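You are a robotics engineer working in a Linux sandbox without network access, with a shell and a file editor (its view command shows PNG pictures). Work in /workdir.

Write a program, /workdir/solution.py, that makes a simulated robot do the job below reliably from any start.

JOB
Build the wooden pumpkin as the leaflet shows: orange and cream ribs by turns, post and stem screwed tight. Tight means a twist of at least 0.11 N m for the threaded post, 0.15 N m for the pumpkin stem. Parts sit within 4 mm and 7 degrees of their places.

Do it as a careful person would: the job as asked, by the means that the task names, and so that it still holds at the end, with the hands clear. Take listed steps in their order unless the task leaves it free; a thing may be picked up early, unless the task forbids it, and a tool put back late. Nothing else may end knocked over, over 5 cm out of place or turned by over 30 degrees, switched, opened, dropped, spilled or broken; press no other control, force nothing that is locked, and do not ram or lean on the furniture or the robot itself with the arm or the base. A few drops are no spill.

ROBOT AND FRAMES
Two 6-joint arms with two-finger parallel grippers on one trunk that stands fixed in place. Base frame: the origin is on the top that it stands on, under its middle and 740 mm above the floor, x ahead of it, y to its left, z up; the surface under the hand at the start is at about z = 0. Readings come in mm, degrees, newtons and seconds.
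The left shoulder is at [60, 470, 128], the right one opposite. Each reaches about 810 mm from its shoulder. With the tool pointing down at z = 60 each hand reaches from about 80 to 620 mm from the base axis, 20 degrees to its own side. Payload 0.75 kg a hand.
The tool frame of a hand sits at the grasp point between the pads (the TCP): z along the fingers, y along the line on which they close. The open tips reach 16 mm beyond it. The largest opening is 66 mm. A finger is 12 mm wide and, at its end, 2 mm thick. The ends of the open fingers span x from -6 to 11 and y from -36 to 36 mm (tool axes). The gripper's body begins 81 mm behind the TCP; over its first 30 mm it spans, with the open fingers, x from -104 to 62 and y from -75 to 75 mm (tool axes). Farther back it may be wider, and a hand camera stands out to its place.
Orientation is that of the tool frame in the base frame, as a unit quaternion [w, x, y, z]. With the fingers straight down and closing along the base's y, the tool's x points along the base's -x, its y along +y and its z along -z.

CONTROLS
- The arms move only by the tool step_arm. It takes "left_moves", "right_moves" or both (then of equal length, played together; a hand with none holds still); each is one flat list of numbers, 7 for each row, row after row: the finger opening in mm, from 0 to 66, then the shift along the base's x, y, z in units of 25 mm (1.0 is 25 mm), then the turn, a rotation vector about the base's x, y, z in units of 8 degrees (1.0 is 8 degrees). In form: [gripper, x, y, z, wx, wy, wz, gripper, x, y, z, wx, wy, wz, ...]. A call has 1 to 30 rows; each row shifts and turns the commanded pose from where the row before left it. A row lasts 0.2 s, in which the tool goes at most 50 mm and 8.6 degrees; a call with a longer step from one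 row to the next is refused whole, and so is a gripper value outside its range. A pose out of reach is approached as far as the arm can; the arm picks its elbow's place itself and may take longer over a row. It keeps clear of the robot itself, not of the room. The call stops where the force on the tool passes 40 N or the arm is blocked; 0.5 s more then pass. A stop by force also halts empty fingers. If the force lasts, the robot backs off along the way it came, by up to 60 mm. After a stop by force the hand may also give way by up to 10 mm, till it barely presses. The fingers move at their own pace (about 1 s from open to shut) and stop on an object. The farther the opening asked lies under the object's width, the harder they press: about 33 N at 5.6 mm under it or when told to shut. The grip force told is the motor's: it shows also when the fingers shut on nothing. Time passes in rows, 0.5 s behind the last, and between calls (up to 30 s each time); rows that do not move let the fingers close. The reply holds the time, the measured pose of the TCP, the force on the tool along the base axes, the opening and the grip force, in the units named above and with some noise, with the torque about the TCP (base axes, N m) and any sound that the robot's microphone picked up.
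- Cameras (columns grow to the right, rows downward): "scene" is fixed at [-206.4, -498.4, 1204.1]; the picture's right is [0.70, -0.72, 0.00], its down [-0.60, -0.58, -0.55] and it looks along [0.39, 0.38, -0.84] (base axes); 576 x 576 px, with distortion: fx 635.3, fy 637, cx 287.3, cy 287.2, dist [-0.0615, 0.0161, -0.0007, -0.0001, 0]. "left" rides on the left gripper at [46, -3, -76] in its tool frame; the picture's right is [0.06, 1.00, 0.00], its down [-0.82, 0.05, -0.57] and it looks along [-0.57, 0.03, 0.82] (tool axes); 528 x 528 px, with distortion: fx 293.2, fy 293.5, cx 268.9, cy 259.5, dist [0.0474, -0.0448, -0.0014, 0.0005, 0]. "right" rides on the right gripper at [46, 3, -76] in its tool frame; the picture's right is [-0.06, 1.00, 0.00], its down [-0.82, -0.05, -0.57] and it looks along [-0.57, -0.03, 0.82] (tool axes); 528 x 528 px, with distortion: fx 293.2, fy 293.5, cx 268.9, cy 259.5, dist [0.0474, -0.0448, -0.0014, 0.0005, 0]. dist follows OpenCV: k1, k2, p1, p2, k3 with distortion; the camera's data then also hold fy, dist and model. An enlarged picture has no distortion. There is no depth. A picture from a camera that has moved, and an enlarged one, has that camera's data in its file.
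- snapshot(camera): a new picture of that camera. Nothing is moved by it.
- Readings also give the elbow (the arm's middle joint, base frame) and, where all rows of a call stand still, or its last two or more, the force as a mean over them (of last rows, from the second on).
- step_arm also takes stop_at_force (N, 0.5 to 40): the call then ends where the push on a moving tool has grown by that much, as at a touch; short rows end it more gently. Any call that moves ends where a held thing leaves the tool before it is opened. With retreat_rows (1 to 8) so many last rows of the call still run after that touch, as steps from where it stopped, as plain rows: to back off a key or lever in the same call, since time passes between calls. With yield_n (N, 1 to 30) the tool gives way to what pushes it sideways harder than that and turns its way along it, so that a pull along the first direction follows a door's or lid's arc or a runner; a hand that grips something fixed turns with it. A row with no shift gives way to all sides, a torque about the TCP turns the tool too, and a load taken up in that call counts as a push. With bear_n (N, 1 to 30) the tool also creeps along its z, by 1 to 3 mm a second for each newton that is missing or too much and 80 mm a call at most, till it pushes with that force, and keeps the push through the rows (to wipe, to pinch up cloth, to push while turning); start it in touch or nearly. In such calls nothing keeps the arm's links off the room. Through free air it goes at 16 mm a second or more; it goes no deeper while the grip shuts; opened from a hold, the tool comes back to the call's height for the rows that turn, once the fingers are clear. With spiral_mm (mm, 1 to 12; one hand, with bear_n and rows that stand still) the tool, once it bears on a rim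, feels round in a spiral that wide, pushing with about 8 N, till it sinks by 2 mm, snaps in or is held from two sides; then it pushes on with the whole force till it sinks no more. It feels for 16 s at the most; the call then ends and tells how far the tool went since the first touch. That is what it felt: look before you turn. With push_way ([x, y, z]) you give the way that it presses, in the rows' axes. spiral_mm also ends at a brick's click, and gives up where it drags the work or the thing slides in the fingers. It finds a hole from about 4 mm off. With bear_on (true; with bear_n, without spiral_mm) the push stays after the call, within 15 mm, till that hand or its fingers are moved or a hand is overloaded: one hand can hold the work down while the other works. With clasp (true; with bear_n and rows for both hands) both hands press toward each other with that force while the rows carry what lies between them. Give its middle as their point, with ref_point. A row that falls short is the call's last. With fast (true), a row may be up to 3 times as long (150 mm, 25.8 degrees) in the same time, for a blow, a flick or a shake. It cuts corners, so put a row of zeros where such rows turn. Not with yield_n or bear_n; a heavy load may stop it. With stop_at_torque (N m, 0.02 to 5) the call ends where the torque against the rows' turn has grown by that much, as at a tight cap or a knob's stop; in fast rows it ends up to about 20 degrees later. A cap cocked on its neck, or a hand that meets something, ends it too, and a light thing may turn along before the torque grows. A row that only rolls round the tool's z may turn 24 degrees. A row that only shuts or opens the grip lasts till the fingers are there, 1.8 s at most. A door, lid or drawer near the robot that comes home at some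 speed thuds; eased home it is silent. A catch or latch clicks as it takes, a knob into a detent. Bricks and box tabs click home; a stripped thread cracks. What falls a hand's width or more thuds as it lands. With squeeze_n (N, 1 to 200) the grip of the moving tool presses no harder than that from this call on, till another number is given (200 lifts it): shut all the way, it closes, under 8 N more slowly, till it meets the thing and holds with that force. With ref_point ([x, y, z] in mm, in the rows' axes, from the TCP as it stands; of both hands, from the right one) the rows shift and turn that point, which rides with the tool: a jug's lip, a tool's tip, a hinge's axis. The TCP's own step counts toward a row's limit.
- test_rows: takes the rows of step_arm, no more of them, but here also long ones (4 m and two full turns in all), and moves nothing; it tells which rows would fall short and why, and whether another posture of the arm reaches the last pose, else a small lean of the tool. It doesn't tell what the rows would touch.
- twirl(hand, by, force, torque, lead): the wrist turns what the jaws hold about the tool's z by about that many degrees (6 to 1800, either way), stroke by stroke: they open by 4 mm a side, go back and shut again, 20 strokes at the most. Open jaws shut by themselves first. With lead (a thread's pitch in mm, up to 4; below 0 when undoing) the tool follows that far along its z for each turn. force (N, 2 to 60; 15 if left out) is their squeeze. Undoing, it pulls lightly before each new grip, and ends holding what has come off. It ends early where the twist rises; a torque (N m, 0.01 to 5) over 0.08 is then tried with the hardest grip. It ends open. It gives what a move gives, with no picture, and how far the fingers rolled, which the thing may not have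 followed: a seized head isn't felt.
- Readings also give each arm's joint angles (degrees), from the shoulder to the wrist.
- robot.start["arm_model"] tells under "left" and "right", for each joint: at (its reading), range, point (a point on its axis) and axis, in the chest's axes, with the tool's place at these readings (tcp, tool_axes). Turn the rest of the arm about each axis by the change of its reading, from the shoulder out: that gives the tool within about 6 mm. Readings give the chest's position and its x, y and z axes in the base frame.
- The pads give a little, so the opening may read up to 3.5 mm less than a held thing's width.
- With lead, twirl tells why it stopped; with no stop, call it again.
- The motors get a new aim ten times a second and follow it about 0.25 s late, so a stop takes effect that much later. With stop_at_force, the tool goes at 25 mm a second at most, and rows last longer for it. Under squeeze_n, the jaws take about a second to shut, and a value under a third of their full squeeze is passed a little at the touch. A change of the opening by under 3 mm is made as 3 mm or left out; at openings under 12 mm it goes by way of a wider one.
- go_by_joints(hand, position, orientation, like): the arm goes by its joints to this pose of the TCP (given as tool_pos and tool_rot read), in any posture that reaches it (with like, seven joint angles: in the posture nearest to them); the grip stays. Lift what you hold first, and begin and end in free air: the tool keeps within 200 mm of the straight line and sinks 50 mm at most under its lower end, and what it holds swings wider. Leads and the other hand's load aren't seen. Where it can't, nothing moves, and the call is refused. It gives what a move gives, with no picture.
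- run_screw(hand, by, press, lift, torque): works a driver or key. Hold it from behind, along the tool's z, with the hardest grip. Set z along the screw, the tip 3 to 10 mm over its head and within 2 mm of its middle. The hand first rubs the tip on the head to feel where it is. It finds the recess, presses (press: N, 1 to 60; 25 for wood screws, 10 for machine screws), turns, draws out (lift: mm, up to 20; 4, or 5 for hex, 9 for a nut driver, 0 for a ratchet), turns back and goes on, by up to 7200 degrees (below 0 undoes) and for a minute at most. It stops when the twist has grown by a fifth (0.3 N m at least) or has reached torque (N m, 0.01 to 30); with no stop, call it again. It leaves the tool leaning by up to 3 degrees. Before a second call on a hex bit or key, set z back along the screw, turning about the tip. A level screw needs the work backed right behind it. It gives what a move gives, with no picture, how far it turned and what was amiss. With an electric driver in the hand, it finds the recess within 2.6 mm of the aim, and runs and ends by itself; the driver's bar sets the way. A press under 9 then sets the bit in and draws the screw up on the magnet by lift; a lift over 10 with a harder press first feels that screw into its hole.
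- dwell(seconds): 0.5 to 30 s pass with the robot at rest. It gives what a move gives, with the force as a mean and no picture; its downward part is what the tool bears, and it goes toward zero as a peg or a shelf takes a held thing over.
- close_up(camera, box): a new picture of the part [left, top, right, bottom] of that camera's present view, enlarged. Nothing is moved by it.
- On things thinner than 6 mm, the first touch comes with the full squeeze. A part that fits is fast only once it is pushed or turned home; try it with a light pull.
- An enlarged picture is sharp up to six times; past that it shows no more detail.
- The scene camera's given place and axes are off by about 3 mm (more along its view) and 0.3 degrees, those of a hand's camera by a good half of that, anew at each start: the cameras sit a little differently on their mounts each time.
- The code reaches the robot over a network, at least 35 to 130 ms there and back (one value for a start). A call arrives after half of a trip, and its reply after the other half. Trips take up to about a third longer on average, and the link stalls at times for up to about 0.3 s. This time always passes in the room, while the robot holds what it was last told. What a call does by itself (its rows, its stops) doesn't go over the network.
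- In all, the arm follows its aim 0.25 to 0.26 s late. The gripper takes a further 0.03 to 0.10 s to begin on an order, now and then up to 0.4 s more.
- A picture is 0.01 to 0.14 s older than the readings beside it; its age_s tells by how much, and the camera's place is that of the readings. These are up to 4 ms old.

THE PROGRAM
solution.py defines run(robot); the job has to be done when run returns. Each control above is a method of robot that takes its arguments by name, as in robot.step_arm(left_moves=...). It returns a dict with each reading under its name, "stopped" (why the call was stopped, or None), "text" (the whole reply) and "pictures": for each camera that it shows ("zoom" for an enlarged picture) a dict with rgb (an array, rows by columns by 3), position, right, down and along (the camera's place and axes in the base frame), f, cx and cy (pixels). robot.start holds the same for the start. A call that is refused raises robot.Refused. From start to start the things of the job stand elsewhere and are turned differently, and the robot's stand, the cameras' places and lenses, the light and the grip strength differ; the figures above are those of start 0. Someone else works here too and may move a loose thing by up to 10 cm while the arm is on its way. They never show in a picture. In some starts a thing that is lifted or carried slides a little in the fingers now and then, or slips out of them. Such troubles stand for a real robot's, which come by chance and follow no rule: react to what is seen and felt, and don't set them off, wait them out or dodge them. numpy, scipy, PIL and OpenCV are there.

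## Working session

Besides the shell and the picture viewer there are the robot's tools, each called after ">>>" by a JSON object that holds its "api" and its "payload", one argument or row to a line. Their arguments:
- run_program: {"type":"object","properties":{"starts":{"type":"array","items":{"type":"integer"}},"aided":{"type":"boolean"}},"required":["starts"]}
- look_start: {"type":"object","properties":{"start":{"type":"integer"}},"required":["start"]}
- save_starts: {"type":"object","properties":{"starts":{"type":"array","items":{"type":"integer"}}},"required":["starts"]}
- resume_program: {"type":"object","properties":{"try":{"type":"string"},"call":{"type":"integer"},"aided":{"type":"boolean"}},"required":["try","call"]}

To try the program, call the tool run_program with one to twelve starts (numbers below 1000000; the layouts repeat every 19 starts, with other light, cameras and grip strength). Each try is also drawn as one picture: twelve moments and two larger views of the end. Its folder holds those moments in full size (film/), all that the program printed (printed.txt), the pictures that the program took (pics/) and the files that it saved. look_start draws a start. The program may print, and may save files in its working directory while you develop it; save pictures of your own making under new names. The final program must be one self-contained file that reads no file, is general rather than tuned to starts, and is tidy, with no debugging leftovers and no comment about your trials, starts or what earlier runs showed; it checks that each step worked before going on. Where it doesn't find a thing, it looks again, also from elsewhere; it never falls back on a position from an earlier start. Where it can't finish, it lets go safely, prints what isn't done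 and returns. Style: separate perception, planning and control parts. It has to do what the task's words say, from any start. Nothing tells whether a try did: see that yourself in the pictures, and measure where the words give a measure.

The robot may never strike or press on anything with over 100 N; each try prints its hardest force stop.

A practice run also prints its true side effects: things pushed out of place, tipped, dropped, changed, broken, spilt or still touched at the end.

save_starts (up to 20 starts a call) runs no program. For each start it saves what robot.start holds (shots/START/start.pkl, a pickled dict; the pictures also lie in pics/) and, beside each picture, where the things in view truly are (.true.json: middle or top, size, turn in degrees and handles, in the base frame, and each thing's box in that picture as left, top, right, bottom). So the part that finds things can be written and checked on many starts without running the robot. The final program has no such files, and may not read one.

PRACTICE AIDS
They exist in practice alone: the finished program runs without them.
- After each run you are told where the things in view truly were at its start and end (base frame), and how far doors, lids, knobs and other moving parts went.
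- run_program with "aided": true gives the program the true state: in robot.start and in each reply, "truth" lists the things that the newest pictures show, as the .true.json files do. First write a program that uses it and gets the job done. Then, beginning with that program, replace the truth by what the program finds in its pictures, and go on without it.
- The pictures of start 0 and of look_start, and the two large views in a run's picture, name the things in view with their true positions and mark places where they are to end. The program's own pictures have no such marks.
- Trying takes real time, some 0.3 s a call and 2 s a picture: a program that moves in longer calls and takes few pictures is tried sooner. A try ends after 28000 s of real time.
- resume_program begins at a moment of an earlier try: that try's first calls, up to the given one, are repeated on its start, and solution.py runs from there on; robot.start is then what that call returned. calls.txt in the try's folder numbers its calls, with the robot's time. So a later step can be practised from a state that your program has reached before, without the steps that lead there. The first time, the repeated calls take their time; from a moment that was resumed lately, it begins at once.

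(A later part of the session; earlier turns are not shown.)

```bash
cd /workdir && cat src/l_hands.py
```

```text
# =====================================================================================
# Planning: which hands take a part to its place, and how they hold it
# =====================================================================================

Leg = namedtuple("Leg", "cost arm grasp")


def pick_place(part):
    """Where to take a part. A flat one is leant toward its holder's middle, so that the holder does not hang on it."""
    if part.kind.threaded or part.holder is None or part.frame.parent is not part.holder.frame:
        return part.world()
    pivot = shift(z=-part.kind.depth / 2)
    return part.world() @ pivot @ turn(x=2.0 * np.sign(part.home[1, 3])) @ inverse(pivot)


class Planner:
    """Chooses arms and grasps. A route is the legs that a part passes through, from hand to hand."""
    HAND_OVER_COST, RETRY_COST, SAME_HOLD_COST = 8.0, 1.5, 10.0

    def __init__(self, world, arms, random):
        self.world, self.arms, self.random, self.tries = world, arms, random, Counter()

    def note_try(self, part, leg):
        self.tries[part, leg.arm, id(leg.grasp)] += 1

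    def price(self, part, arm, grasp):
        """The cost of a grasp. It grows with each try, so that another one gets its turn."""
        return grasp.cost + self.RETRY_COST * self.tries[part, arm, id(grasp)]

    def best_hold(self, arm, part, grasp, places, rise):
        """The best way for an arm to hold a part by a grasp at one of the places, if there is any."""
        return clear_hold(holds(arm.chain, part.kind, [grasp], places, rise)[0], arm.chain,
                          self.world.bodies(without=[part]))

    def hold(self, arm, part, grasp, places, rise):
        hold = self.best_hold(arm, part, grasp, places, rise)
        if hold is None:
            raise Trouble(f"the {arm.side} hand has no room to hold the {part.name}")
        return hold

    def legs(self, part, grasps, places, rise):
        """The arms and grasps that hold a part at one of the places, best first."""
        bodies = self.world.bodies(without=[part])
        found = [(arm, clear_hold(choices, arm.chain, bodies))
                 for arm in self.arms for choices in holds(arm.chain, part.kind, grasps, places, rise)]
        return sorted((Leg(hold.cost + self.price(part, arm, hold.grasp), arm, hold.grasp)
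                       for arm, hold in found if hold), key=first)

    def direct(self, part, places):
        """The best arm and grasp that take a part from where it is to one of the places."""
        kind, bodies, options = part.kind, self.world.bodies(without=[part]), []
        for arm in self.arms:
            picks = holds(arm.chain, kind, kind.firm_grasps, [pick_place(part)], LIFT)
            puts = holds(arm.chain, kind, kind.firm_grasps, places, kind.depth + HOVER)
            options += [(self.price(part, arm, grasp) + pick[0].cost + put[0].cost, arm, grasp, pick, put)
                        for grasp, pick, put in zip(kind.firm_grasps, picks, puts) if pick and put]
        best = Leg(np.inf, None, None)
        for least, arm, grasp, *ends in sorted(options, key=first):
            if least < best.cost:
                ends = [clear_hold(choices, arm.chain, bodies) for choices in ends]
                if all(ends):
                    cost = self.price(part, arm, grasp) + ends[0].cost + ends[1].cost
                    best = min(best, Leg(cost, arm, grasp), key=first)
        return best

    def meeting(self, part, giver, taker):
        """The taker's grasp and both arms' postures for passing a part from one leg to the next, if that can be."""
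        bodies = self.world.bodies(without=[part])
        spaces = [Space(leg.arm.chain, opening_for(leg.grasp), bodies, ()) for leg in (giver, taker)]
        grasps = (taker.grasp._replace(place=spin @ taker.grasp.place) for spin in part.kind.turns[::3])
        for taken in (grasp for grasp in grasps if leave_room(giver.grasp, grasp)):
            for postures in meetings(giver.arm.chain, giver.grasp, taker.arm.chain, taken, self.random):
                balls = [arm_balls(space.chain, joints[0], space.opening) for space, joints in zip(spaces, postures)]
                limbs = len(UPPER_ARM) + len(FOREARM)
                if (min(gaps(balls[0][:limbs], balls[1]), gaps(balls[0], balls[1][:limbs])) > Space.MARGIN
                        and all(space.clearance(joints).min() > 30 for space, joints in zip(spaces, postures))):
                    return taken, *postures
        return None

    def route(self, part, places, holder):
        """The best route for a part to one of the places, from where it is or from the arm that holds it; or None."""
        kind, rise = part.kind, part.kind.depth + HOVER
        if holder:
            hold = self.best_hold(holder, part, holder.held_grasp(), places, rise)
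            cost = hold.cost + self.SAME_HOLD_COST * holder.failures if hold and hold.grasp.firm else np.inf
            direct = Leg(cost, holder, holder.held_grasp())
        else:
            direct = self.direct(part, places)
        if direct.cost < self.HAND_OVER_COST:
            return [direct]
        picks = [direct._replace(cost=0.0)] if holder else self.legs(part, kind.grasps, [pick_place(part)], LIFT)[:50]
        puts = self.legs(part, kind.firm_grasps, places, rise)[:50]
        vias = [Leg(grasp.cost / 4, arm, grasp) for arm in self.arms
                for grasp in kind.firm_grasps[::1 + len(kind.firm_grasps) // 60]]
        order, reached = itertools.count(), set()
        queue = sorted((leg.cost, next(order), [leg]) for leg in [direct, *picks] if leg.cost < np.inf)
        while queue:
            cost, _, route = heapq.heappop(queue)
            last = route[-1]
            if id(last) in reached or len(route) > 1 and not self.meeting(part, *route[-2:]):
                continue
            if any(last is leg for leg in [direct, *puts]):
                return route
            reached.add(id(last))
            for leg in (leg for leg in vias + puts if leg.arm is not last.arm):
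                heapq.heappush(queue, (cost + leg.cost + self.HAND_OVER_COST, next(order), [*route, leg]))
        return None


# =====================================================================================
# Control: picking a part up and putting it in its place
# =====================================================================================

def mouth(part, onto, seat):
    """Where a part's tip is as it begins to go in."""
    return carry(onto.world() @ seat, part.kind.tip) + part.kind.depth * UP


class Hands(Cell):
    """Handles one part at a time. A seat is a part's pose in the frame of the thing that takes it."""
    STROKE, FULL_TWIST = 160.0, 0.21
    NUDGES = (0, 0), (0, 0), (0, 0), (0, 1.3), (0, -1.3), (1.3, 0), (-1.3, 0)

    def __init__(self, robot):
        super().__init__(robot)
        self.planner = Planner(self.world, self.arms, self.random)

    def inspect(self, arm, part, near):
        """Go and look at a part with the arm's camera."""
        for joints in self.vantages(arm, thinned(part.points(), 30), near)[:2]:
            self.travel(arm, joints)
            if self.eyes.look_at(arm, part):
                return
        self.miss(part)

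    def miss(self, part):
        """Give a part up for lost, unless it is the crown and the stem pins it down."""
        if part is not self.world.crown or self.world.stem not in self.world.mounted:
            self.world.lose(part)
        raise Trouble(f"the {part.name} is not where it was")

    def close_in(self, arm, tool, floor):
        """Bring the open fingers straight on to a pose of the tool. If they are to end at the floor, feel for it."""
        low = carry(tool, FINGERTIP_CORNERS)[:, 2].min() < floor + 2.5 and tilt(tool) > 120
        goal = tool @ shift(z=-3 * low)
        arm.settle(tool @ BACK_OFF, within=2.0)
        arm.slide(goal @ shift(z=-6))
        arm.glide(goal[:3, 3], free=not low)
        if low:
            arm.touch_down()

    def reach_for(self, arm, part, grasp):
        """Bring the open fingers round a part."""
        self.inspect(arm, part, self.planner.hold(arm, part, grasp, [pick_place(part)], LIFT).joints[1])
        hold = self.planner.hold(arm, part, grasp, [pick_place(part)], LIFT)
        tool = inverse(pick_place(part)) @ hold.place @ grasp.place
        arm.grip(opening_for(grasp))
        self.travel(arm, hold.joints[1])
        if not self.eyes.look_at(arm, part):
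            self.miss(part)
        self.close_in(arm, pick_place(part) @ tool, carry(part.world(), part.body.shape.points)[:, 2].min())

    def pick(self, part, leg):
        """Take a part and lift it. Where its holder comes along, set both down again."""
        arm, holder = leg.arm, self.world.carrier(part)
        self.planner.note_try(part, leg)
        self.reach_for(arm, part, leg.grasp)
        arm.take(part, leg.grasp)
        start = arm.tool.world()
        arm.glide(start[:3, 3] + 18 * UP, within=3.0, free=False)
        arm.slide(shift(z=LIFT - 18) @ arm.tool.world())
        if holder is part.holder and self.eyes.has_risen(arm, holder, LIFT):
            arm.slide(shift(z=6) @ start)
            arm.glide(start[:3, 3], within=1.5, free=False)
            self.release(arm, holder.frame)
            raise Trouble(f"the {part.name} sticks in the {holder.name}")

    def examine(self, arm):
        """Measure the held part in free air, with the other hand's camera facing the side on which it is pinched."""
        normal, arm.examined = arm.tool.world()[:3, 1], True
        self.look_toward(self.other(arm), thinned(arm.part.points(), 30), facing=lambda ways: (ways @ normal) ** 2)
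        self.gauge_held(arm, arm.part, arm.tool.world()[:3, 3])

    def hand_over(self, part, leg):
        """Pass a part from the hand that holds it to the other one."""
        giver, taker = self.other(leg.arm), leg.arm
        meeting = self.planner.meeting(part, Leg(0.0, giver, giver.held_grasp()), leg)
        if meeting is None:
            raise Trouble(f"the hands can't meet at the {part.name}")
        grasp, giving, taking = meeting
        self.travel(giver, giving[0])
        self.examine(giver)
        taker.grip(opening_for(grasp))
        self.travel(taker, taking[1])
        for back in (BACK_OFF, shift(z=-30)):
            self.gauge_held(giver, part, carry(part.world(), grasp.place[:3, 3]))
            taker.settle(part.world() @ grasp.place @ back, within=1.5)
        taker.slide(part.world() @ grasp.place @ shift(z=-6))
        taker.glide(carry(part.world(), grasp.place[:3, 3]))
        taker.take(part, grasp)
        giver.let_go()
        giver.slide(giver.tool.world() @ BACK_OFF @ BACK_OFF)

    def fetch(self, part, places):
        """Get a part into a hand that can take it to one of the places. Gives that arm."""
        if self.world.carrier(part) in self.world.missing:
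            raise Trouble(f"the {part.name} is not to be seen")
        holder = self.eyes.holder(part)
        if holder:
            self.travel(holder, showing_posture(holder.chain))
            self.examine(holder)
        route = self.planner.route(part, places, holder)
        if route is None:
            if not holder:
                self.world.lose(part)
            raise Trouble(f"no hand can take the {part.name} to its place")
        if not holder:
            self.pick(part, route[0])
        for leg in route[1:]:
            self.hand_over(part, leg)
        return route[-1].arm

    def watch(self, arm, target, line):
        """Take the other arm to where it sees the lower end of the held part from the side, at best along a line."""
        watcher, part = self.other(arm), arm.part
        points = part.points()
        points = np.r_[thinned(points[points[:, 2] < points[:, 2].min() + 35], 20), target + 6 * np.eye(3)]
        swept = np.r_[arm.balls(), arm.balls() - [0, 0, 40, 0], arm.balls() + [0, 0, 40, 0]]
        self.look_toward(watcher, points, others=swept,
                         facing=lambda ways: 0.6 * np.abs(ways @ line) + 0.4 * from_side(ways))

    def offset(self, part, onto, seat):
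        """Where the part's tip is from the mouth of its place."""
        return carry(part.world(), part.kind.tip) - mouth(part, onto, seat)

    def aim(self, arm, onto, seat, gap):
        """Bring the held part's tip right over its place, `gap` above it, by the joints' readings."""
        kind = arm.part.kind
        arm.settle(shift(z=kind.depth + gap) @ onto.world() @ seat @ inverse(arm.in_hand()),
                   carry(arm.in_hand(), kind.tip))

    def gauge(self, part, onto, target, loose=()):
        """Measure a part against another thing near the point `target`. Tells how well the part shows, up to 1."""
        fit, carrier = self.eyes.gauge(part, onto, target, loose), self.world.carrier(onto)
        others = [thing.body for thing in self.world.group(carrier) if thing is not part]
        if others and fit.support(*others) < 0.4:
            self.eyes.undo(fit)
            raise Trouble(f"the {carrier.name} is not where it was")
        return fit.support(part.body)

    def gauge_held(self, arm, onto, target):
        """Measure the held part, which has to show well unless it has been examined.

        If it has turned far between the fingers, its way has to be planned anew.
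        """
        part, pads = arm.part, arm.pads.local
        if self.gauge(part, onto, target) < (0.5 if arm.examined else 0.7):
            arm.pads.local = pads
            raise Trouble(f"the {part.name} does not show in the {arm.side} hand")
        if length(to_twist(inverse(pads) @ arm.pads.local)[3:]) > 16:
            raise Trouble(f"the {part.name} has turned in the {arm.side} hand")

    def align(self, arm, onto, seat, gap, within):
        """Aim till the cameras confirm it."""
        part = arm.part
        for _ in range(4):
            self.gauge_held(arm, onto, mouth(part, onto, seat))
            offset = self.offset(part, onto, seat)
            turned = to_twist(part.world() @ inverse(onto.world() @ seat))[3:]
            if length(offset[:2]) < within and abs(offset[2] - gap) < max(1.5, gap / 3) and np.abs(turned).max() < 1.2:
                return
            self.aim(arm, onto, seat, gap)

    def hover(self, arm, onto, seats):
        """Bring the held part over one of the seats. Gives that seat."""
        part, kind = arm.part, arm.part.kind
        places = [onto.world() @ seat for seat in seats]
        hold = self.planner.hold(arm, part, arm.held_grasp(), places, kind.depth + HOVER)
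        seat = inverse(onto.world()) @ hold.place
        self.travel(arm, hold.joints[2])
        self.watch(arm, mouth(part, onto, seat), arm.tool.world()[:3, 1])
        self.align(arm, onto, seat, HOVER, within=2.0)
        return seat

    def press_in(self, arm, onto, seat):
        """Lower the held part, steering its tip, till it stops; tell how deep it has gone."""
        part = arm.part
        tip = carry(arm.in_hand(), part.kind.tip)
        for _ in range(50):
            x, y, gap = self.offset(part, onto, seat)
            if gap < -part.kind.depth - 2:
                break
            if gap < -2.5:
                arm.creep((0, 0, -3), tip)
            elif gap > 1 and np.hypot(x, y) > 0.9 + 0.3 * max(gap - 3, 0):
                arm.creep((-x, -y, np.clip(3 - gap, -2, 1)), tip, free=gap > 2)
            else:
                arm.creep((-x, -y, -2), tip)
            if arm.overtravel() > (5 if gap > -3 else 7):
                break
        return -self.offset(part, onto, seat)[2]

    def insert(self, arm, onto, seat):
        """Put the held part in. Where it meets a rim, look from another side; then try a little to each side."""
        part, depth, target = arm.part, arm.part.kind.entry, mouth(arm.part, onto, seat)
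        for count, nudge in enumerate(self.NUDGES):
            arm.ease()
            self.aim(arm, onto, seat, 5)
            if count in (1, 2):
                self.watch(arm, target, unit(np.cross(target - self.other(arm).eye.world()[:3, 3], UP)))
            self.gauge_held(arm, onto, mouth(part, onto, seat))
            if self.press_in(arm, onto, seat @ shift(*nudge)) > depth - 2:
                self.gauge_held(arm, onto, mouth(part, onto, seat))
                x, y, gap = self.offset(part, onto, seat)
                if -gap > depth - 2 and np.hypot(x, y) < 4:
                    return
        arm.failures += 1
        raise Trouble(f"the {part.name} does not go in")

    def release(self, arm, frame):
        """Leave the held part on a frame, or on the table."""
        arm.ease()
        arm.part.frame.attach(frame)
        arm.let_go()
        arm.back_off()

    def off_seat(self, part, onto, seat):
        """How far the cameras show a part to be from a seat, in mm and degrees."""
        part.frame.parent, part.frame.local = onto.frame, seat
        if self.gauge(part, onto, mouth(part, onto, seat), loose=[part]) < 0.45:
            self.miss(part)
        return to_twist(inverse(seat) @ part.frame.local)

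    def check_seated(self, part, onto, seat):
        off = self.off_seat(part, onto, seat)
        if length(off[:2]) > 5 or abs(off[2]) > 2.8 or length(off[3:5]) > 5.5:
            self.world.unmount(part)
            raise Trouble(f"the {part.name} does not sit right")

    def has_caught(self, part, onto, seat):
        """Whether a stray screw has dropped on to its thread, which holds it. Then it counts as mounted."""
        world = self.world
        world.mounted[part] = seat
        if not self.eyes.shows_at(self.eyes.scene, part, onto, shift(z=THREAD_TRAVEL) @ seat):
            del world.mounted[part]
        elif part in world.missing:
            world.missing.remove(part)
        return part in world.mounted

    def mount(self, part, onto, seats):
        """Put a part in one of the seats; a screw only as far as it goes without turning."""
        stray = part.frame.parent is None and (part.askew or part in self.world.missing)
        if stray and part.kind.threaded and self.has_caught(part, onto, seats[0]):
            return
        arm = self.fetch(part, [onto.world() @ seat for seat in seats])
        seat = self.hover(arm, onto, seats)
        self.insert(arm, onto, seat)
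        self.release(arm, onto.frame)
        self.check_seated(part, onto, shift(z=part.kind.depth - part.kind.entry) @ seat)
        self.world.mounted[part] = seat

    def reach_down(self, part):
        """Bring a hand upright round a part, with room to turn. Gives the arm and its grasp."""
        legs = self.planner.legs(part, [grasp for grasp in part.kind.grasps if grasp.cost == 0], [part.world()], LIFT)
        if not legs:
            raise Trouble(f"no hand reaches the {part.name} from above")
        _, arm, grasp = legs[0]
        if gaps(self.other(arm).balls(), np.array([[*carry(part.world(), grasp.place[:3, 3]) + 130 * UP, 130]])) < 0:
            self.park(self.other(arm))
        self.reach_for(arm, part, grasp)
        return arm, grasp

    def stroke(self, arm, friction):
        """Turn the gripped part till the wrist is at its end; once it turns hard, only a little further.

        Gives the highest twist that the part has borne, and whether it turned hard.
        """
        twists, end, hard = [0.0], self.STROKE, False
        while arm.command[5] < end and np.mean(twists[-2:]) < self.FULL_TWIST:
            step = 4 if hard or len(twists) < 4 or max(twists[-2:]) > 0.08 else 20
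            try:
                twists.append(arm.roll(min(arm.command[5] + step, end), step=8) - friction)
            except Stop:
                hard = True
                break
            if np.mean(twists[-2:]) > 0.1:
                end, hard = min(end, arm.command[5] + 16), True
        return np.convolve(twists, [0.5, 0.5]).max(), hard

    def screw_down(self, part, onto):
        """Turn a mounted part till it bears the full twist, or the fingers keep slipping, or the base turns along.

        Gives the highest twist that it has borne.
        """
        seat, borne, hard_strokes = self.world.mounted[part], 0.0, 0
        arm, grasp = self.reach_down(part)
        arm.roll(-self.STROKE)
        friction = np.mean([arm.roll(arm.command[5] + 4) for _ in range(8)][1:])
        base, hard = self.world.base.world(), False
        for _ in range(12):
            arm.roll(-40 + 9 * hard_strokes if hard else -self.STROKE)
            self.gauge(part, onto, mouth(part, onto, seat))
            if abs(to_twist(inverse(base) @ self.world.base.world())[5]) > 6:
                break
            tool = upright(onto.world() @ seat) @ grasp.place
            tool[:2, 3] = carry(part.world(), grasp.place[:3, 3])[:2]
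            arm.settle(tool @ turn(z=bearing((inverse(tool) @ arm.tool.world())[:3, 0])), within=0.7)
            arm.grip(0.0)
            arm.creep((0, 0, -3))
            twist, hard = self.stroke(arm, friction)
            borne, hard_strokes = max(borne, twist), hard_strokes + 1 if hard else 0
            arm.ease()
            arm.grip(opening_for(grasp))
            if borne >= self.FULL_TWIST or hard_strokes == 4:
                break
        arm.back_off()
        self.look_toward(arm, thinned(part.points(), 30), facing=from_side)
        if borne < 0.1 or self.off_seat(part, onto, seat)[2] > 2.5:
            raise Trouble(f"the {part.name} does not screw down")
        return borne

    def swivel(self, part, by):
        """Turn a mounted part by some degrees about its upright axis."""
        arm, grasp = self.reach_down(part)
        arm.grip(0.0)
        goal = arm.read[5] - by
        for _ in range(3):
            arm.roll(arm.command[5] + goal - arm.read[5], step=4)
        arm.grip(opening_for(grasp))
        arm.back_off()

    def withdraw(self, arm):
        """Take a hand off whatever it was at. A screw that is on its thread can't be lifted, and is left there."""
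        left = arm.part and (not arm.holding() or self.world.on_stud(arm.part))
        if left:
            self.world.lose(arm.part)
            arm.part = None
        arm.ease()
        if not arm.part and arm.opening < arm.gap + 1 < OPEN - 3:
            arm.grip(min(OPEN, arm.gap + 20))
        if left or self.space(arm).clearance(arm.joints)[0] < (20 if arm.part else 12):
            arm.back_off()

    def put_back(self, arm):
        """Return the held part to its holder."""
        part = arm.part
        self.insert(arm, part.holder, self.hover(arm, part.holder, [part.home]))
        self.release(arm, part.holder.frame)

    def set_down(self, arm):
        """Lower the held part on to a free spot of the table and let it go."""
        part, spots = arm.part, ground_spots(*Eyes.TABLE, 60)
        spots = spots[distances_to(self.world.bodies(without=[part]), spots) > part.body.shape.radius]
        rest = pose(part.world()[:3, :3], (part.world()[2, 3] - part.points()[:, 2].min() + 3) * UP)
        hold = self.planner.hold(arm, part, arm.held_grasp(),
                                 [shift(*spot) @ turned for spot in spots for turned in spun(rest, 90)], LIFT)
        self.travel(arm, hold.joints[2])
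        arm.slide(hold.place @ hold.grasp.place)
        self.release(arm, None)
```

```bash
cd /workdir && cat src/m_job.py src/z_run.py src/c_kit.py src/f_world.py
```

```text
# =====================================================================================
# The job
# =====================================================================================

RIB_SEATS = [turn(z=45 * slot) @ shift(SLOT_RADIUS) for slot in range(8)]
LEAF_SEATS = [turn(z=180 * slot) @ shift(LEAF_RADIUS, 0, CROWN_HEIGHT) for slot in range(2)]
STEM_SEAT = shift(z=CROWN_SEAT + CROWN_HEIGHT)


def same_place(one, other):
    return length(one[:3, 3] - other[:3, 3]) < 5


class Job(Hands):
    """The leaflet's steps. Each goes on from the state that it finds, so it can be tried again."""
    TRIES = 7
    CROWN_LEAD, CROWN_AIM, CROWN_TOLERANCE = 2.0, 2.7, 5.0

    def __init__(self, robot):
        super().__init__(robot)
        self.shares = {}

    def steps(self):
        ribs = sorted(self.world.ribs, key=lambda rib: rib.material != "orange")
        return [("finding the parts", self.survey), ("the post", self.fit_post),
                *((f"{rib.name} {count % 4 + 1}", partial(self.fit_rib, rib)) for count, rib in enumerate(ribs)),
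                ("the crown", self.fit_crown), ("the stem", self.fit_stem), ("lining up the crown", self.line_up_crown),
                *((f"leaf {count + 1}", partial(self.fit_leaf, leaf)) for count, leaf in enumerate(self.world.leaves)),
                ("the last look", self.review)]

    def tighten(self, part, onto, twist):
        borne = self.screw_down(part, onto)
        verdict = "is tight" if borne >= twist else "may not be tight"
        print(f"The {part.name} {verdict}: it has borne a twist of {borne:.2f} N m.")

    def fit_post(self):
        world = self.world
        if world.post not in world.mounted:
            self.mount(world.post, world.base, [np.eye(4)])
        self.tighten(world.post, world.base, POST_TWIST)

    def share_seats(self):
        """Give each rib the seat that is easiest to reach, the colours by turns."""
        world = self.world

        def cost(rib, seat):
            if rib in world.mounted:
                return 0 if same_place(seat, world.mounted[rib]) else 1000
            return min(self.planner.direct(rib, [world.base.world() @ seat]).cost, 100)

        costs = np.array([[cost(rib, seat) for seat in RIB_SEATS] for rib in world.ribs])
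        orange = np.array([rib.material == "orange" for rib in world.ribs])
        options = [costs + 10000 * (orange[:, None] != (np.arange(8) % 2 == parity)) for parity in (0, 1)]
        best = min(options, key=lambda option: option[linear_sum_assignment(option)].sum())
        return {rib: RIB_SEATS[slot] for rib, slot in zip(world.ribs, linear_sum_assignment(best)[1])}

    def fit_rib(self, rib):
        self.shares = self.shares or self.share_seats()
        self.mount(rib, self.world.base, [self.shares[rib]])

    def fit_crown(self):
        """Set the crown with its slots in line with the two orange ribs over which the leaves are easier to put.

        It is set a little ahead, since the stem drags it along.
        """
        world = self.world

        def cost(seat):
            places = [world.base.world() @ seat @ leaf_seat for leaf_seat in LEAF_SEATS]
            return sum(min(self.planner.direct(world.leaves[0], [place]).cost, 20) for place in places)

        orange = self.orange_bearing() + self.CROWN_LEAD
        best = min((turn(z=orange + quarter) @ shift(z=CROWN_SEAT) for quarter in (0, 90)), key=cost)
        self.mount(world.crown, world.post, spun(inverse(upright(world.post.frame.local, 0)) @ best, 180))

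    def orange_bearing(self):
        """Where on the base one of the orange ribs stands."""
        return bearing(next(self.world.mounted[rib] for rib in self.world.ribs if rib.material == "orange")[:3, 3])

    def crown_bearing(self):
        """How many degrees the cameras show the crown's slots to be out of line with the orange ribs."""
        world, points = self.world, thinned(self.world.crown.points(), 30)
        arm = min(self.arms, key=lambda arm: length(arm.tool.world()[:3, 3] - points[0]))
        self.look_toward(arm, points, facing=from_above)
        target = mouth(world.crown, world.post, world.mounted[world.crown])
        self.gauge(world.crown, world.post, target, loose=[world.crown])
        world.mounted[world.crown] = shift(z=CROWN_SEAT) @ turn(z=bearing(world.crown.frame.local[:3, 0]))
        return wrap(bearing((inverse(world.base.world()) @ world.crown.world())[:3, 0]) - self.orange_bearing(), 90)

    def line_up_crown(self, lead=0.0):
        """Turn the crown where it is out of line. Once it is clamped the post turns with it, so no more than needed."""
        off = self.crown_bearing() - lead
        for _ in range(3):
            if abs(off) > self.CROWN_AIM:
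                self.swivel(self.world.crown, np.sign(off) - off)
                off = self.crown_bearing() - lead
        if abs(off) > self.CROWN_TOLERANCE:
            raise Trouble("the crown does not stay in line with the orange ribs")

    def fit_stem(self):
        world = self.world
        if world.stem not in world.mounted:
            self.mount(world.stem, world.post, [STEM_SEAT])
        self.line_up_crown(self.CROWN_LEAD)
        self.tighten(world.stem, world.post, STEM_TWIST)

    def fit_leaf(self, leaf):
        world = self.world
        taken = [world.mounted[other] for other in world.leaves if other in world.mounted]
        free = [seat for seat in LEAF_SEATS if not any(same_place(seat, other) for other in taken)]
        self.mount(leaf, world.crown, free)

    def review(self):
        """Take the hands away and see that every part is still in its place. A leaf that has come out is put back."""
        world = self.world
        for leaf in world.leaves:
            if leaf not in world.mounted:
                self.fit_leaf(leaf)
        for arm in self.arms:
            self.park(arm)
        if not self.eyes.confirm([self.eyes.scene], world.base, [world.base.world()]):
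            raise Trouble("the pumpkin does not show as it was built")
        for part in self.eyes.absent(world.base):
            if part in world.leaves:
                world.lose(part)
            raise Trouble(f"the {part.name} is no longer in its place")

    def recover(self):
        """Take the hands away and find out how things stand."""
        self.shares = {}
        for _ in range(2):
            if all([succeeds(action, arm) for action in (self.withdraw, self.park) for arm in self.arms]):
                break
        succeeds(self.take_stock)

    def persist(self, step):
        """Do a step, starting over where it goes wrong; say whether it got done."""
        for _ in range(self.TRIES):
            if succeeds(step):
                return True
            self.recover()
        return False

    def give_up(self):
        """Let go safely of what is held, and take the hands away."""
        for arm in self.arms:
            if arm.part and arm.part.holder and not succeeds(self.put_back, arm):
                succeeds(self.withdraw, arm)
            if arm.part:
                succeeds(self.set_down, arm)
            succeeds(self.park, arm)


def succeeds(action, *arguments):
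    """Whether an action runs to its end. One that finds no solution for its numbers has failed like any other."""
    try:
        action(*arguments)
    except (Trouble, ValueError, LookupError, cv2.error) as trouble:
        print(f"Trouble: {trouble}.")
        return False
    return True


def run(robot):
    job = Job(robot)
    steps = job.steps()
    while steps and job.persist(steps[0][1]):
        steps.pop(0)
    if steps:
        job.give_up()
        print("Not done: " + ", ".join(name for name, _ in steps) + ".")
    else:
        print("The pumpkin is built.")
# =====================================================================================
# The kit. Ribs and leaves have their origin on the tenon's shoulder and x pointing outward,
# the base has its origin in the middle of its top, and all else in the middle of its foot.
# =====================================================================================

BASE_TOP, SLOT_RADIUS, STUD_HEIGHT = 24.0, 70.0, 14.0
POST_WOOD, POST_HEIGHT = 126.0, 150.0
CROWN_SEAT, CROWN_HEIGHT, CROWN_RECESS, LEAF_RADIUS = 118.0, 21.0, 8.0, 21.0
RIB_TENON, LEAF_TENON = 16.0, 12.0
HOLDER_TOP, HOLDER_PITCH, POST_FOOT = 22.0, 44.0, 6.0
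THREAD_TRAVEL, LEAFLET_HEIGHT = 5.5, 240.0
POST_TWIST, STEM_TWIST = 0.11, 0.15

BASE = Lathe([(97.4, -BASE_TOP + 1), (97.4, 0)], spacing=5.0)
for _slot in range(8):
    BASE.add_hole(rectangle(SLOT_RADIUS - 14.3, SLOT_RADIUS + 14.3, -3.3, 3.3), turn(z=45 * _slot))
STUD = Lathe([(3.9, 0), (3.9, STUD_HEIGHT - 1), (2.9, STUD_HEIGHT)], spacing=1.5, sides=24)
POST = Lathe([(10, 0), (10, 23), (8.7, 28), (10, 33), (10, 88), (8.7, 93), (10, 98), (10, POST_WOOD)], spacing=2.0)
POST_STUD = Lathe([(3.9, POST_WOOD), (3.9, POST_HEIGHT - 1), (2.9, POST_HEIGHT)], spacing=1.5, sides=24)
CROWN = Lathe([(25.5, CROWN_RECESS), (25.5, 0), (27.5, 0), (28.9, 1.4), (28.9, CROWN_HEIGHT - 1.2),
               (27.7, CROWN_HEIGHT)], spacing=2.0)
for _face in (shift(z=CROWN_HEIGHT - 0.8), shift(z=CROWN_RECESS) @ turn(x=180)):
    CROWN.add_hole(circle(4.6), _face, kind=Shape.OPENING)
    for _slot in range(2):
        CROWN.add_hole(rectangle(LEAF_RADIUS - 4.9, LEAF_RADIUS + 4.9, -2.8, 2.8), _face @ turn(z=180 * _slot),
                       spacing=1.0, kind=Shape.OPENING)
STEM = Lathe([(12.2, 0), (12.2, 11), (10.3, 28), (7.8, 44)], spacing=1.5)
RIB = plate([
    (13, -15.6), (13.9, -14.7), (13.9, 0.2), (22.1, 6), (29.1, 13.4), (34.6, 22.1), (38.7, 31.6), (41.4, 41.3),
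    (42.7, 51.5), (42.9, 61.8), (41.9, 72.1), (39.7, 82), (36.1, 91.6), (31.3, 100.4), (25, 108.3), (17.9, 115),
    (9.5, 120.6), (0, 125), (-10, 127.5), (-20.3, 127.8), (-30, 124.4), (-36.6, 115.8), (-46.9, 115.8),
    (-46.9, 123.2), (-49, 125.8), (-56, 125.8), (-56, 100.4), (-35, 102.8), (-25.2, 103.5), (-14.5, 103),
    (-4.5, 100), (3.8, 93.8), (10.1, 85.1), (14.3, 75.2), (16.4, 64.9), (16.6, 54.1), (15.3, 43.4), (12.4, 32.8),
    (7.9, 22.8), (2.1, 13.6), (-5.1, 5.9), (-13.9, -0.3), (-13.9, -14.7), (-13, -15.6)], 6.0, spacing=2.5)
LEAF = plate([
    (3.5, -12), (4.5, -11), (4.5, 0), (6.6, 0), (15.1, 13.8), (18.3, 10.7), (21.6, 1.4), (26.2, 9.8), (25.8, 14.6),
    (35.7, 10.4), (37.6, 13.8), (49.2, 15.3), (41.4, 20.8), (41.2, 24.6), (32.1, 27.6), (43.6, 32.9), (41.2, 36),
    (45.6, 47.1), (34.1, 44.1), (31.3, 47.2), (24.7, 37.1), (22.9, 45.4), (19.4, 46), (14.5, 55.2), (11.3, 43.3),
    (7.7, 41.8), (10.9, 31.4), (6.1, 32.4), (-2.3, 28.9), (6.1, 24.6), (8.7, 21), (-3.9, 7.5), (-5.6, 0),
    (-4.5, 0), (-4.5, -11), (-3.5, -12)], 5.2, spacing=1.5)
LONG_RACK, SHORT_RACK = rounded_block(100, 220, HOLDER_TOP), rounded_block(100, 180, HOLDER_TOP)
LEAF_BLOCK = rounded_block(60, 90, HOLDER_TOP)


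# =====================================================================================
# The robot's links as balls (x, y, z, radius); those of the hand are in the tool frame
# =====================================================================================

OPEN, FINGERTIP_CORNERS = 66.0, ((-6, 0, 16), (6, 0, 16))
UPPER_ARM = np.array([(0, 0, z, 42) for z in (70, 120, 170, 220, 265)] + [(25, 0, 295, 42)], float)
FOREARM = np.array([(0, 0, 0, 46), (0, 0, 50, 42), (0, 0, 100, 36), (0, 0, 145, 36), (0, 0, 190, 40),
                    (0, 0, 240, 46), (0, 0, 295, 50)], float)
PALM = np.array([(0, 0, -170, 42), (-8, 0, -122, 36), (49, 0, -81, 18), (-58, 0, -124, 25),
                 *((-89, y, -113, 27) for y in (-10, 10)),
                 *((x, y, -88, 21) for x in (-15, 13) for y in (-63, -38, -13, 13, 38, 63))], float)
FINGER = np.array([(side * (6 + 0.33 * depth - radius), radius, 16 - depth, radius)
                   for depth, radius in ((1.5, 1.5), (6, 2.2), (11, 3.2), (17, 4.4), (24, 5.8), (33, 7.6), (44, 9.8),
                                         (57, 12.4), (75, 16)) for side in (-1, 0, 1)])


# =====================================================================================
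# What is known of the table
# =====================================================================================

Grasp = namedtuple("Grasp", "place width cost firm")


def pinch(x, z, lean, width, cost=0.0, heading=0.0):
    """Both ways round of a grasp that closes along y and comes from above, leaning toward +x."""
    return [Grasp(turn(z=heading) @ shift(x, 0, z) @ turn(y=180 + lean) @ turn(z=flip), width,
                  cost + (min(abs(lean), 90) / 35) ** 2, True) for flip in (0, 180)]


def rescue_grasps(shape, spots, necks):
    """Grasps that serve only to lift a fallen plate and to pass it to the other hand.

    They take its faces from any side at the `spots`, or else its edges with the fingertips at the `necks`:
    x, z, the angle to x at which the fingers close, and the width there.
    """
    faces = [Grasp(shift(x, 0, z) @ turn(y=lean) @ turn(z=flip) @ shift(z=-6), 6, 6.0, False)
             for x, z in spots for lean in range(0, 360, 30) for flip in (0, 180)]
    edges = [Grasp(shift(x, 0, z) @ turn(y=-across) @ turn(x=side) @ turn(z=flip)
                   @ shift(z=1.5 - 6 * abs(np.sin(lean * DEG))) @ turn(y=lean) @ shift(z=-16),
                   width, 10.0 + (lean / 22) ** 2, False)
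             for x, z, across, width in necks
             for side in (90, -90) for flip in (90, -90) for lean in (0, -22, 22, -44, 44)]
    return [grasp for grasp in faces + edges if (shape.distance(carry(grasp.place, PALM[:, :3])) > PALM[:, 3]).all()]


def spun(rest, step=15):
    return [turn(z=angle) @ rest for angle in range(0, 360, step)]


class Kind:
    """What is known of a sort of thing.

    `rests` are the poses in which it stays on the table; it looks much the same in all its `flips`.
    `slots` are the radius, the mouths' heights and the number of its slots.
    A part's `tip` goes in first, `depth` deep. A `threaded` part may be held at any turn and is screwed the last bit.
    """

    def __init__(self, shapes, rests, grasps=(), tip=(0, 0, 0), depth=0.0, threaded=False, slots=None):
        self.shapes, self.rests, self.grasps, self.slots = shapes, rests, sum(grasps, []), slots
        self.firm_grasps = [grasp for grasp in self.grasps if grasp.firm]
        self.tip, self.depth, self.threaded = np.array(tip, float), depth, threaded
        self.turns = spun(np.eye(4)) if threaded else [np.eye(4)]
        self.flips = [np.eye(4)]
        if grasps and isinstance(shapes[0], Lathe):
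            self.flips.append(shift(*2 * shapes[0].middle) @ turn(x=180))
        self.entry = depth - threaded * THREAD_TRAVEL
        points = np.concatenate([shape.points for shape in shapes])
        self.points = points[np.unique(np.round(points / 9), axis=0, return_index=True)[1]]


BASE_KIND = Kind([BASE, STUD], [shift(z=BASE_TOP)], slots=(SLOT_RADIUS, [0], 8))
PLATE_RESTS = spun(shift(z=3) @ turn(x=90), 12) + spun(shift(z=3) @ turn(x=-90), 12)
RIB_KIND = Kind([RIB], PLATE_RESTS, [
    *(pinch(-8, 117, lean, 6) for lean in (-30, -20, -10, 0, 10, 20, 30)),
    *(pinch(9, 108, lean, 6, 0.2) for lean in (10, 20, 30, 40, 50)),
    *(pinch(25, 86, lean, 6, 0.6) for lean in (40, 55, 70)),
    *(pinch(-28, 116, lean, 6, 1.0) for lean in (-45, -30, -15)),
    pinch(31, 58, 90, 6, 3.0), pinch(14, 17, 135, 6, 3.0),
    rescue_grasps(RIB, [(0, -4), (14, 16), (28, 44), (27, 78), (10, 105), (-20, 115), (-45, 109)],
                  [(0, -8, 0, 27.8), (22.5, 27, -27, 25), (29.6, 58, -4, 26.1), (24.4, 85, 20, 26.1), (7, 107, 54, 25),
                   (-18, 115.4, 84, 24.3)])],
    tip=(0, 0, -RIB_TENON), depth=RIB_TENON)
LEAF_KIND = Kind([LEAF], PLATE_RESTS, [
    *(pinch(20, 35, lean, 6) for lean in (-20, -10, 0, 10, 20)),
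    *(pinch(27, 32, lean, 6, 0.3) for lean in (30, 45, 60)),
    *(pinch(16 + lean / 5, 49, lean, 6, 2.0) for lean in (-10, 5, 20)),
    pinch(33, 24, 90, 6, 2.0), pinch(43, 17, 105, 6, 3.0), pinch(0, 0, 180, 6, 3.0), pinch(-2, -3, 215, 6, 3.0),
    rescue_grasps(LEAF, [(0, 0), (17, 38), (33, 24)], [(0, -6, 0, 9), (6.5, 10, -38, 12)])],
    tip=(0, 0, -LEAF_TENON), depth=LEAF_TENON)
POST_KIND = Kind([POST, POST_STUD], spun(shift(z=10) @ turn(y=90), 10), [
    *(pinch(0, 114, lean, 20) for lean in (0, 10, 20, 30)),
    *(pinch(8, height, lean, 20, 1.0) for height in (45, 75) for lean in (60, 75, 90)),
    pinch(6, 20, 90, 20, 3.0), pinch(6, 20, 125, 20, 3.0), pinch(6, 108, 50, 20, 3.0), pinch(8, 108, 90, 20, 3.0)],
    depth=STUD_HEIGHT, threaded=True)
STEM_KIND = Kind([STEM], [np.eye(4), *spun(shift(z=12.5) @ turn(y=96), 24)], [
    *(pinch(0, 25, lean, 23) for lean in (0, 10, 20, 30)),
    *(pinch(lean / 8, 33, lean, 22, 1.5) for lean in (10, 25, 40, 55)),
    *(pinch(7, 14, lean, 24, 1.0) for lean in (45, 60, 75, 90, 105, 120, 135))],
    depth=POST_HEIGHT - CROWN_SEAT - CROWN_HEIGHT, threaded=True)
CROWN_KIND = Kind([CROWN], [np.eye(4), shift(z=CROWN_HEIGHT) @ turn(x=180)], [
    pinch(8 * np.sin(lean * DEG), 13 + 8 * np.cos(lean * DEG), lean, 58, 0, heading)
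    for heading in np.arange(0, 360, 11.25) for lean in (0, 15, 30, 45, 90, 180)],
    tip=(0, 0, CROWN_RECESS), depth=POST_HEIGHT - POST_WOOD, slots=(LEAF_RADIUS, [CROWN_HEIGHT, CROWN_RECESS], 2))


class Thing:
    """A part, a holder or the base. Things that stand in another one, or are held, ride on its frame.

    A part is `askew` if it neither sits in a place of its own nor lies flat on the table.
    """

    def __init__(self, name, kind, material, holder=None, along=0.0, height=0.0):
        self.name, self.kind, self.material = name, kind, material
        self.holder, self.home = holder, shift(0, along * HOLDER_PITCH, height)
        self.frame = Frame(self.home, holder and holder.frame)
        self.bodies = [Body(shape, self.frame, None if count else material) for count, shape in enumerate(kind.shapes)]
        self.body, self.askew = self.bodies[0], False

    def world(self):
        return self.frame.world()

    def points(self):
        return carry(self.world(), self.kind.points)


class World:
    """The things of the job, as far as they have been found, and the fixed obstacles."""

    def __init__(self, shoulders):
        self.base = Thing("base", BASE_KIND, "walnut")
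        self.holders = long_rack, short_rack, block = [
            Thing(name, Kind([shape], spun(np.eye(4), 12)), "pine")
            for name, shape in (("long rack", LONG_RACK), ("short rack", SHORT_RACK), ("leaf block", LEAF_BLOCK))]
        self.ribs = [Thing(f"{colour} rib", RIB_KIND, colour, rack, start + k, HOLDER_TOP)
                     for rack, start, colours in ((long_rack, -2, "orange orange cream cream"),
                                                  (short_rack, -1.5, "orange cream orange cream"))
                     for k, colour in enumerate(colours.split())]
        self.leaves = [Thing("leaf", LEAF_KIND, "green", block, along, HOLDER_TOP) for along in (-0.5, 0.5)]
        self.post = Thing("post", POST_KIND, "walnut", long_rack, 2, POST_FOOT)
        self.crown, self.stem = Thing("crown", CROWN_KIND, "green"), Thing("stem", STEM_KIND, "bark")
        self.things = [self.base, *self.holders, *self.ribs, *self.leaves, self.post, self.crown, self.stem]
        self.missing, self.mounted = self.standing(), {}
        pedestal = Lathe([(105, 0), (105, 20), (72, 30), (62, 150)], spacing=20, sides=12)
        self.fixtures = [Body(Lathe([(48, 0), (48, 70), (26, 90), (26, 900)], spacing=40, sides=12), Frame(np.eye(4))),
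                         *(Body(pedestal, Frame(shift(x, y))) for x, y, _ in shoulders)]

    def place_leaflet(self, outline):
        self.fixtures[3:] = [Body(Prism(outline, 0, LEAFLET_HEIGHT, spacing=40), Frame(np.eye(4)), "paper")]

    def standing(self):
        """The things that are neither held nor in another one."""
        return [thing for thing in self.things if thing.frame.parent is None]

    def unmount(self, thing):
        thing.askew |= thing.frame.parent is not None
        thing.frame.attach(None)
        self.mounted.pop(thing, None)

    def lose(self, thing):
        self.unmount(thing)
        if thing not in self.missing:
            self.missing.append(thing)

    def group(self, thing):
        """A thing and all that rides on it."""
        return [thing] + [other for other in self.things if other is not thing and thing.frame in other.frame.chain()]

    def carrier(self, thing):
        """The thing that stands on the table and bears this one; else this one."""
        return next((other for other in self.things if other.frame is thing.frame.chain()[-1]), thing)

    def rests(self, thing):
        """Whether a thing lies on the table or on something else, and not inside either."""
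        points = thing.points()
        distances = np.minimum(points[:, 2], distances_to(self.bodies(without=self.group(thing)), points))
        return points[:, 2].min() > -6 and distances.min() < 8 and np.mean(distances < -3) < 0.3

    def on_stud(self, part):
        """Whether a stud reaches well into a threaded part."""
        return part.kind.threaded and distances_to(self.bodies(without=[part]), carry(part.world(), 3 * UP)) < 0

    def bodies(self, without=()):
        return self.fixtures + [body for thing in self.things for body in thing.bodies
                                if thing not in without and self.carrier(thing) not in self.missing]
```

```bash
cd /workdir && ls runs/075_start1011 | grep -vE "^f[0-9]" ; ls runs/075_start1011/f157*; grep -nE "SABO|DROP|drop|Trouble|ROUTE|SPOT" runs/075_start1011/log.txt | tail -30 | cut -c1-200
```

```text
calls.txt
creeps.pkl
film
film.png
log.txt
pics
printed.txt
s00.pkl
s01.pkl
s02.pkl
s03.pkl
s04.pkl
s05.pkl
s06.pkl
s07.pkl
s08.pkl
s09.pkl
s10.pkl
s11.pkl
s12.pkl
s13.pkl
solution.py
runs/075_start1011/f1570_453.jpg
runs/075_start1011/f1572_454.jpg
runs/075_start1011/f1572_455.jpg
runs/075_start1011/f1572_456.jpg
runs/075_start1011/f1572_457.jpg
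runs/075_start1011/f1575_458.jpg
runs/075_start1011/f1575_459.jpg
563:Trouble: the crown slipped out of the left hand.
719:[982  1284s cpu 102]    SPOT left crown askew [223. -47. 154.] 0 true ([225.0, -49.0, 153.0], 0, [143.0, 164.0])
720:[982  1284s cpu 102]    ROUTE crown [('right', 3.3, [-2.0, 4.0, 20.0], 30)]
767:[1042  1350s cpu 106]    ROUTE stem [('right', 1.0, [0.0, 0.0, 25.0], 10)]
932:[1267  1613s cpu 116]    ROUTE leaf [('right', 1.5, [20.0, 0.0, 35.0], 20)]
943:[1302  1659s cpu 119] STOPPED step_arm SABOTAGE leaf at [204. -40. 192.]
944:Trouble: the right arm stopped: SABOTAGE leaf at [204. -40. 192.].
960:[1314  1683s cpu 121]    ROUTE leaf [('right', 0.8, [18.0, 0.0, 56.0], 20)]
976:[1351  1724s cpu 125]    ROUTE leaf [('right', 2.1, [20.0, 0.0, 35.0], 10)]
983:[1373  1756s cpu 126] STOPPED step_arm SABOTAGE leaf at [ 132. -299.   49.]
985:Trouble: the leaf slipped out of the right hand.
1025:[1405  1794s cpu 136]    SPOT right leaf askew [ 181. -175.   24.] 123 true ([184.0, -177.0, 25.0], 123, [-16.0, 66.0])
1026:[1405  1794s cpu 136]    ROUTE leaf None
1027:Trouble: no hand can take the leaf to its place.
1066:[1433  1834s cpu 147]    SPOT right leaf askew [ 183. -175.   22.] 123 true ([184.0, -177.0, 25.0], 123, [-16.0, 66.0])
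1067:[1433  1834s cpu 147]    ROUTE leaf None
1068:Trouble: no hand can take the leaf to its place.
1108:[1462  1876s cpu 157]    SPOT right leaf askew [ 180. -176.   24.] 123 true ([184.0, -177.0, 25.0], 123, [-16.0, 66.0])
1109:[1462  1876s cpu 157]    ROUTE leaf None
1110:Trouble: no hand can take the leaf to its place.
1148:[1490  1916s cpu 167]    SPOT right leaf askew [ 180. -176.   25.] 123 true ([184.0, -177.0, 25.0], 123, [-16.0, 66.0])
1149:[1490  1916s cpu 167]    ROUTE leaf None
1150:Trouble: no hand can take the leaf to its place.
1189:[1518  1954s cpu 177]    SPOT right leaf askew [ 183. -175.   21.] 123 true ([184.0, -177.0, 25.0], 123, [-16.0, 66.0])
1190:[1518  1954s cpu 178]    ROUTE leaf None
1191:Trouble: no hand can take the leaf to its place.
1232:[1546  1994s cpu 188]    SPOT right leaf askew [ 186. -174.   18.] 123 true ([184.0, -177.0, 25.0], 123, [-16.0, 66.0])
1233:[1546  1994s cpu 189]    ROUTE leaf None
1234:Trouble: no hand can take the leaf to its place.
1271:[1575  2035s cpu 199]    SPOT right leaf askew [ 181. -176.   25.] 123 true ([184.0, -177.0, 25.0], 123, [-16.0, 66.0])
```

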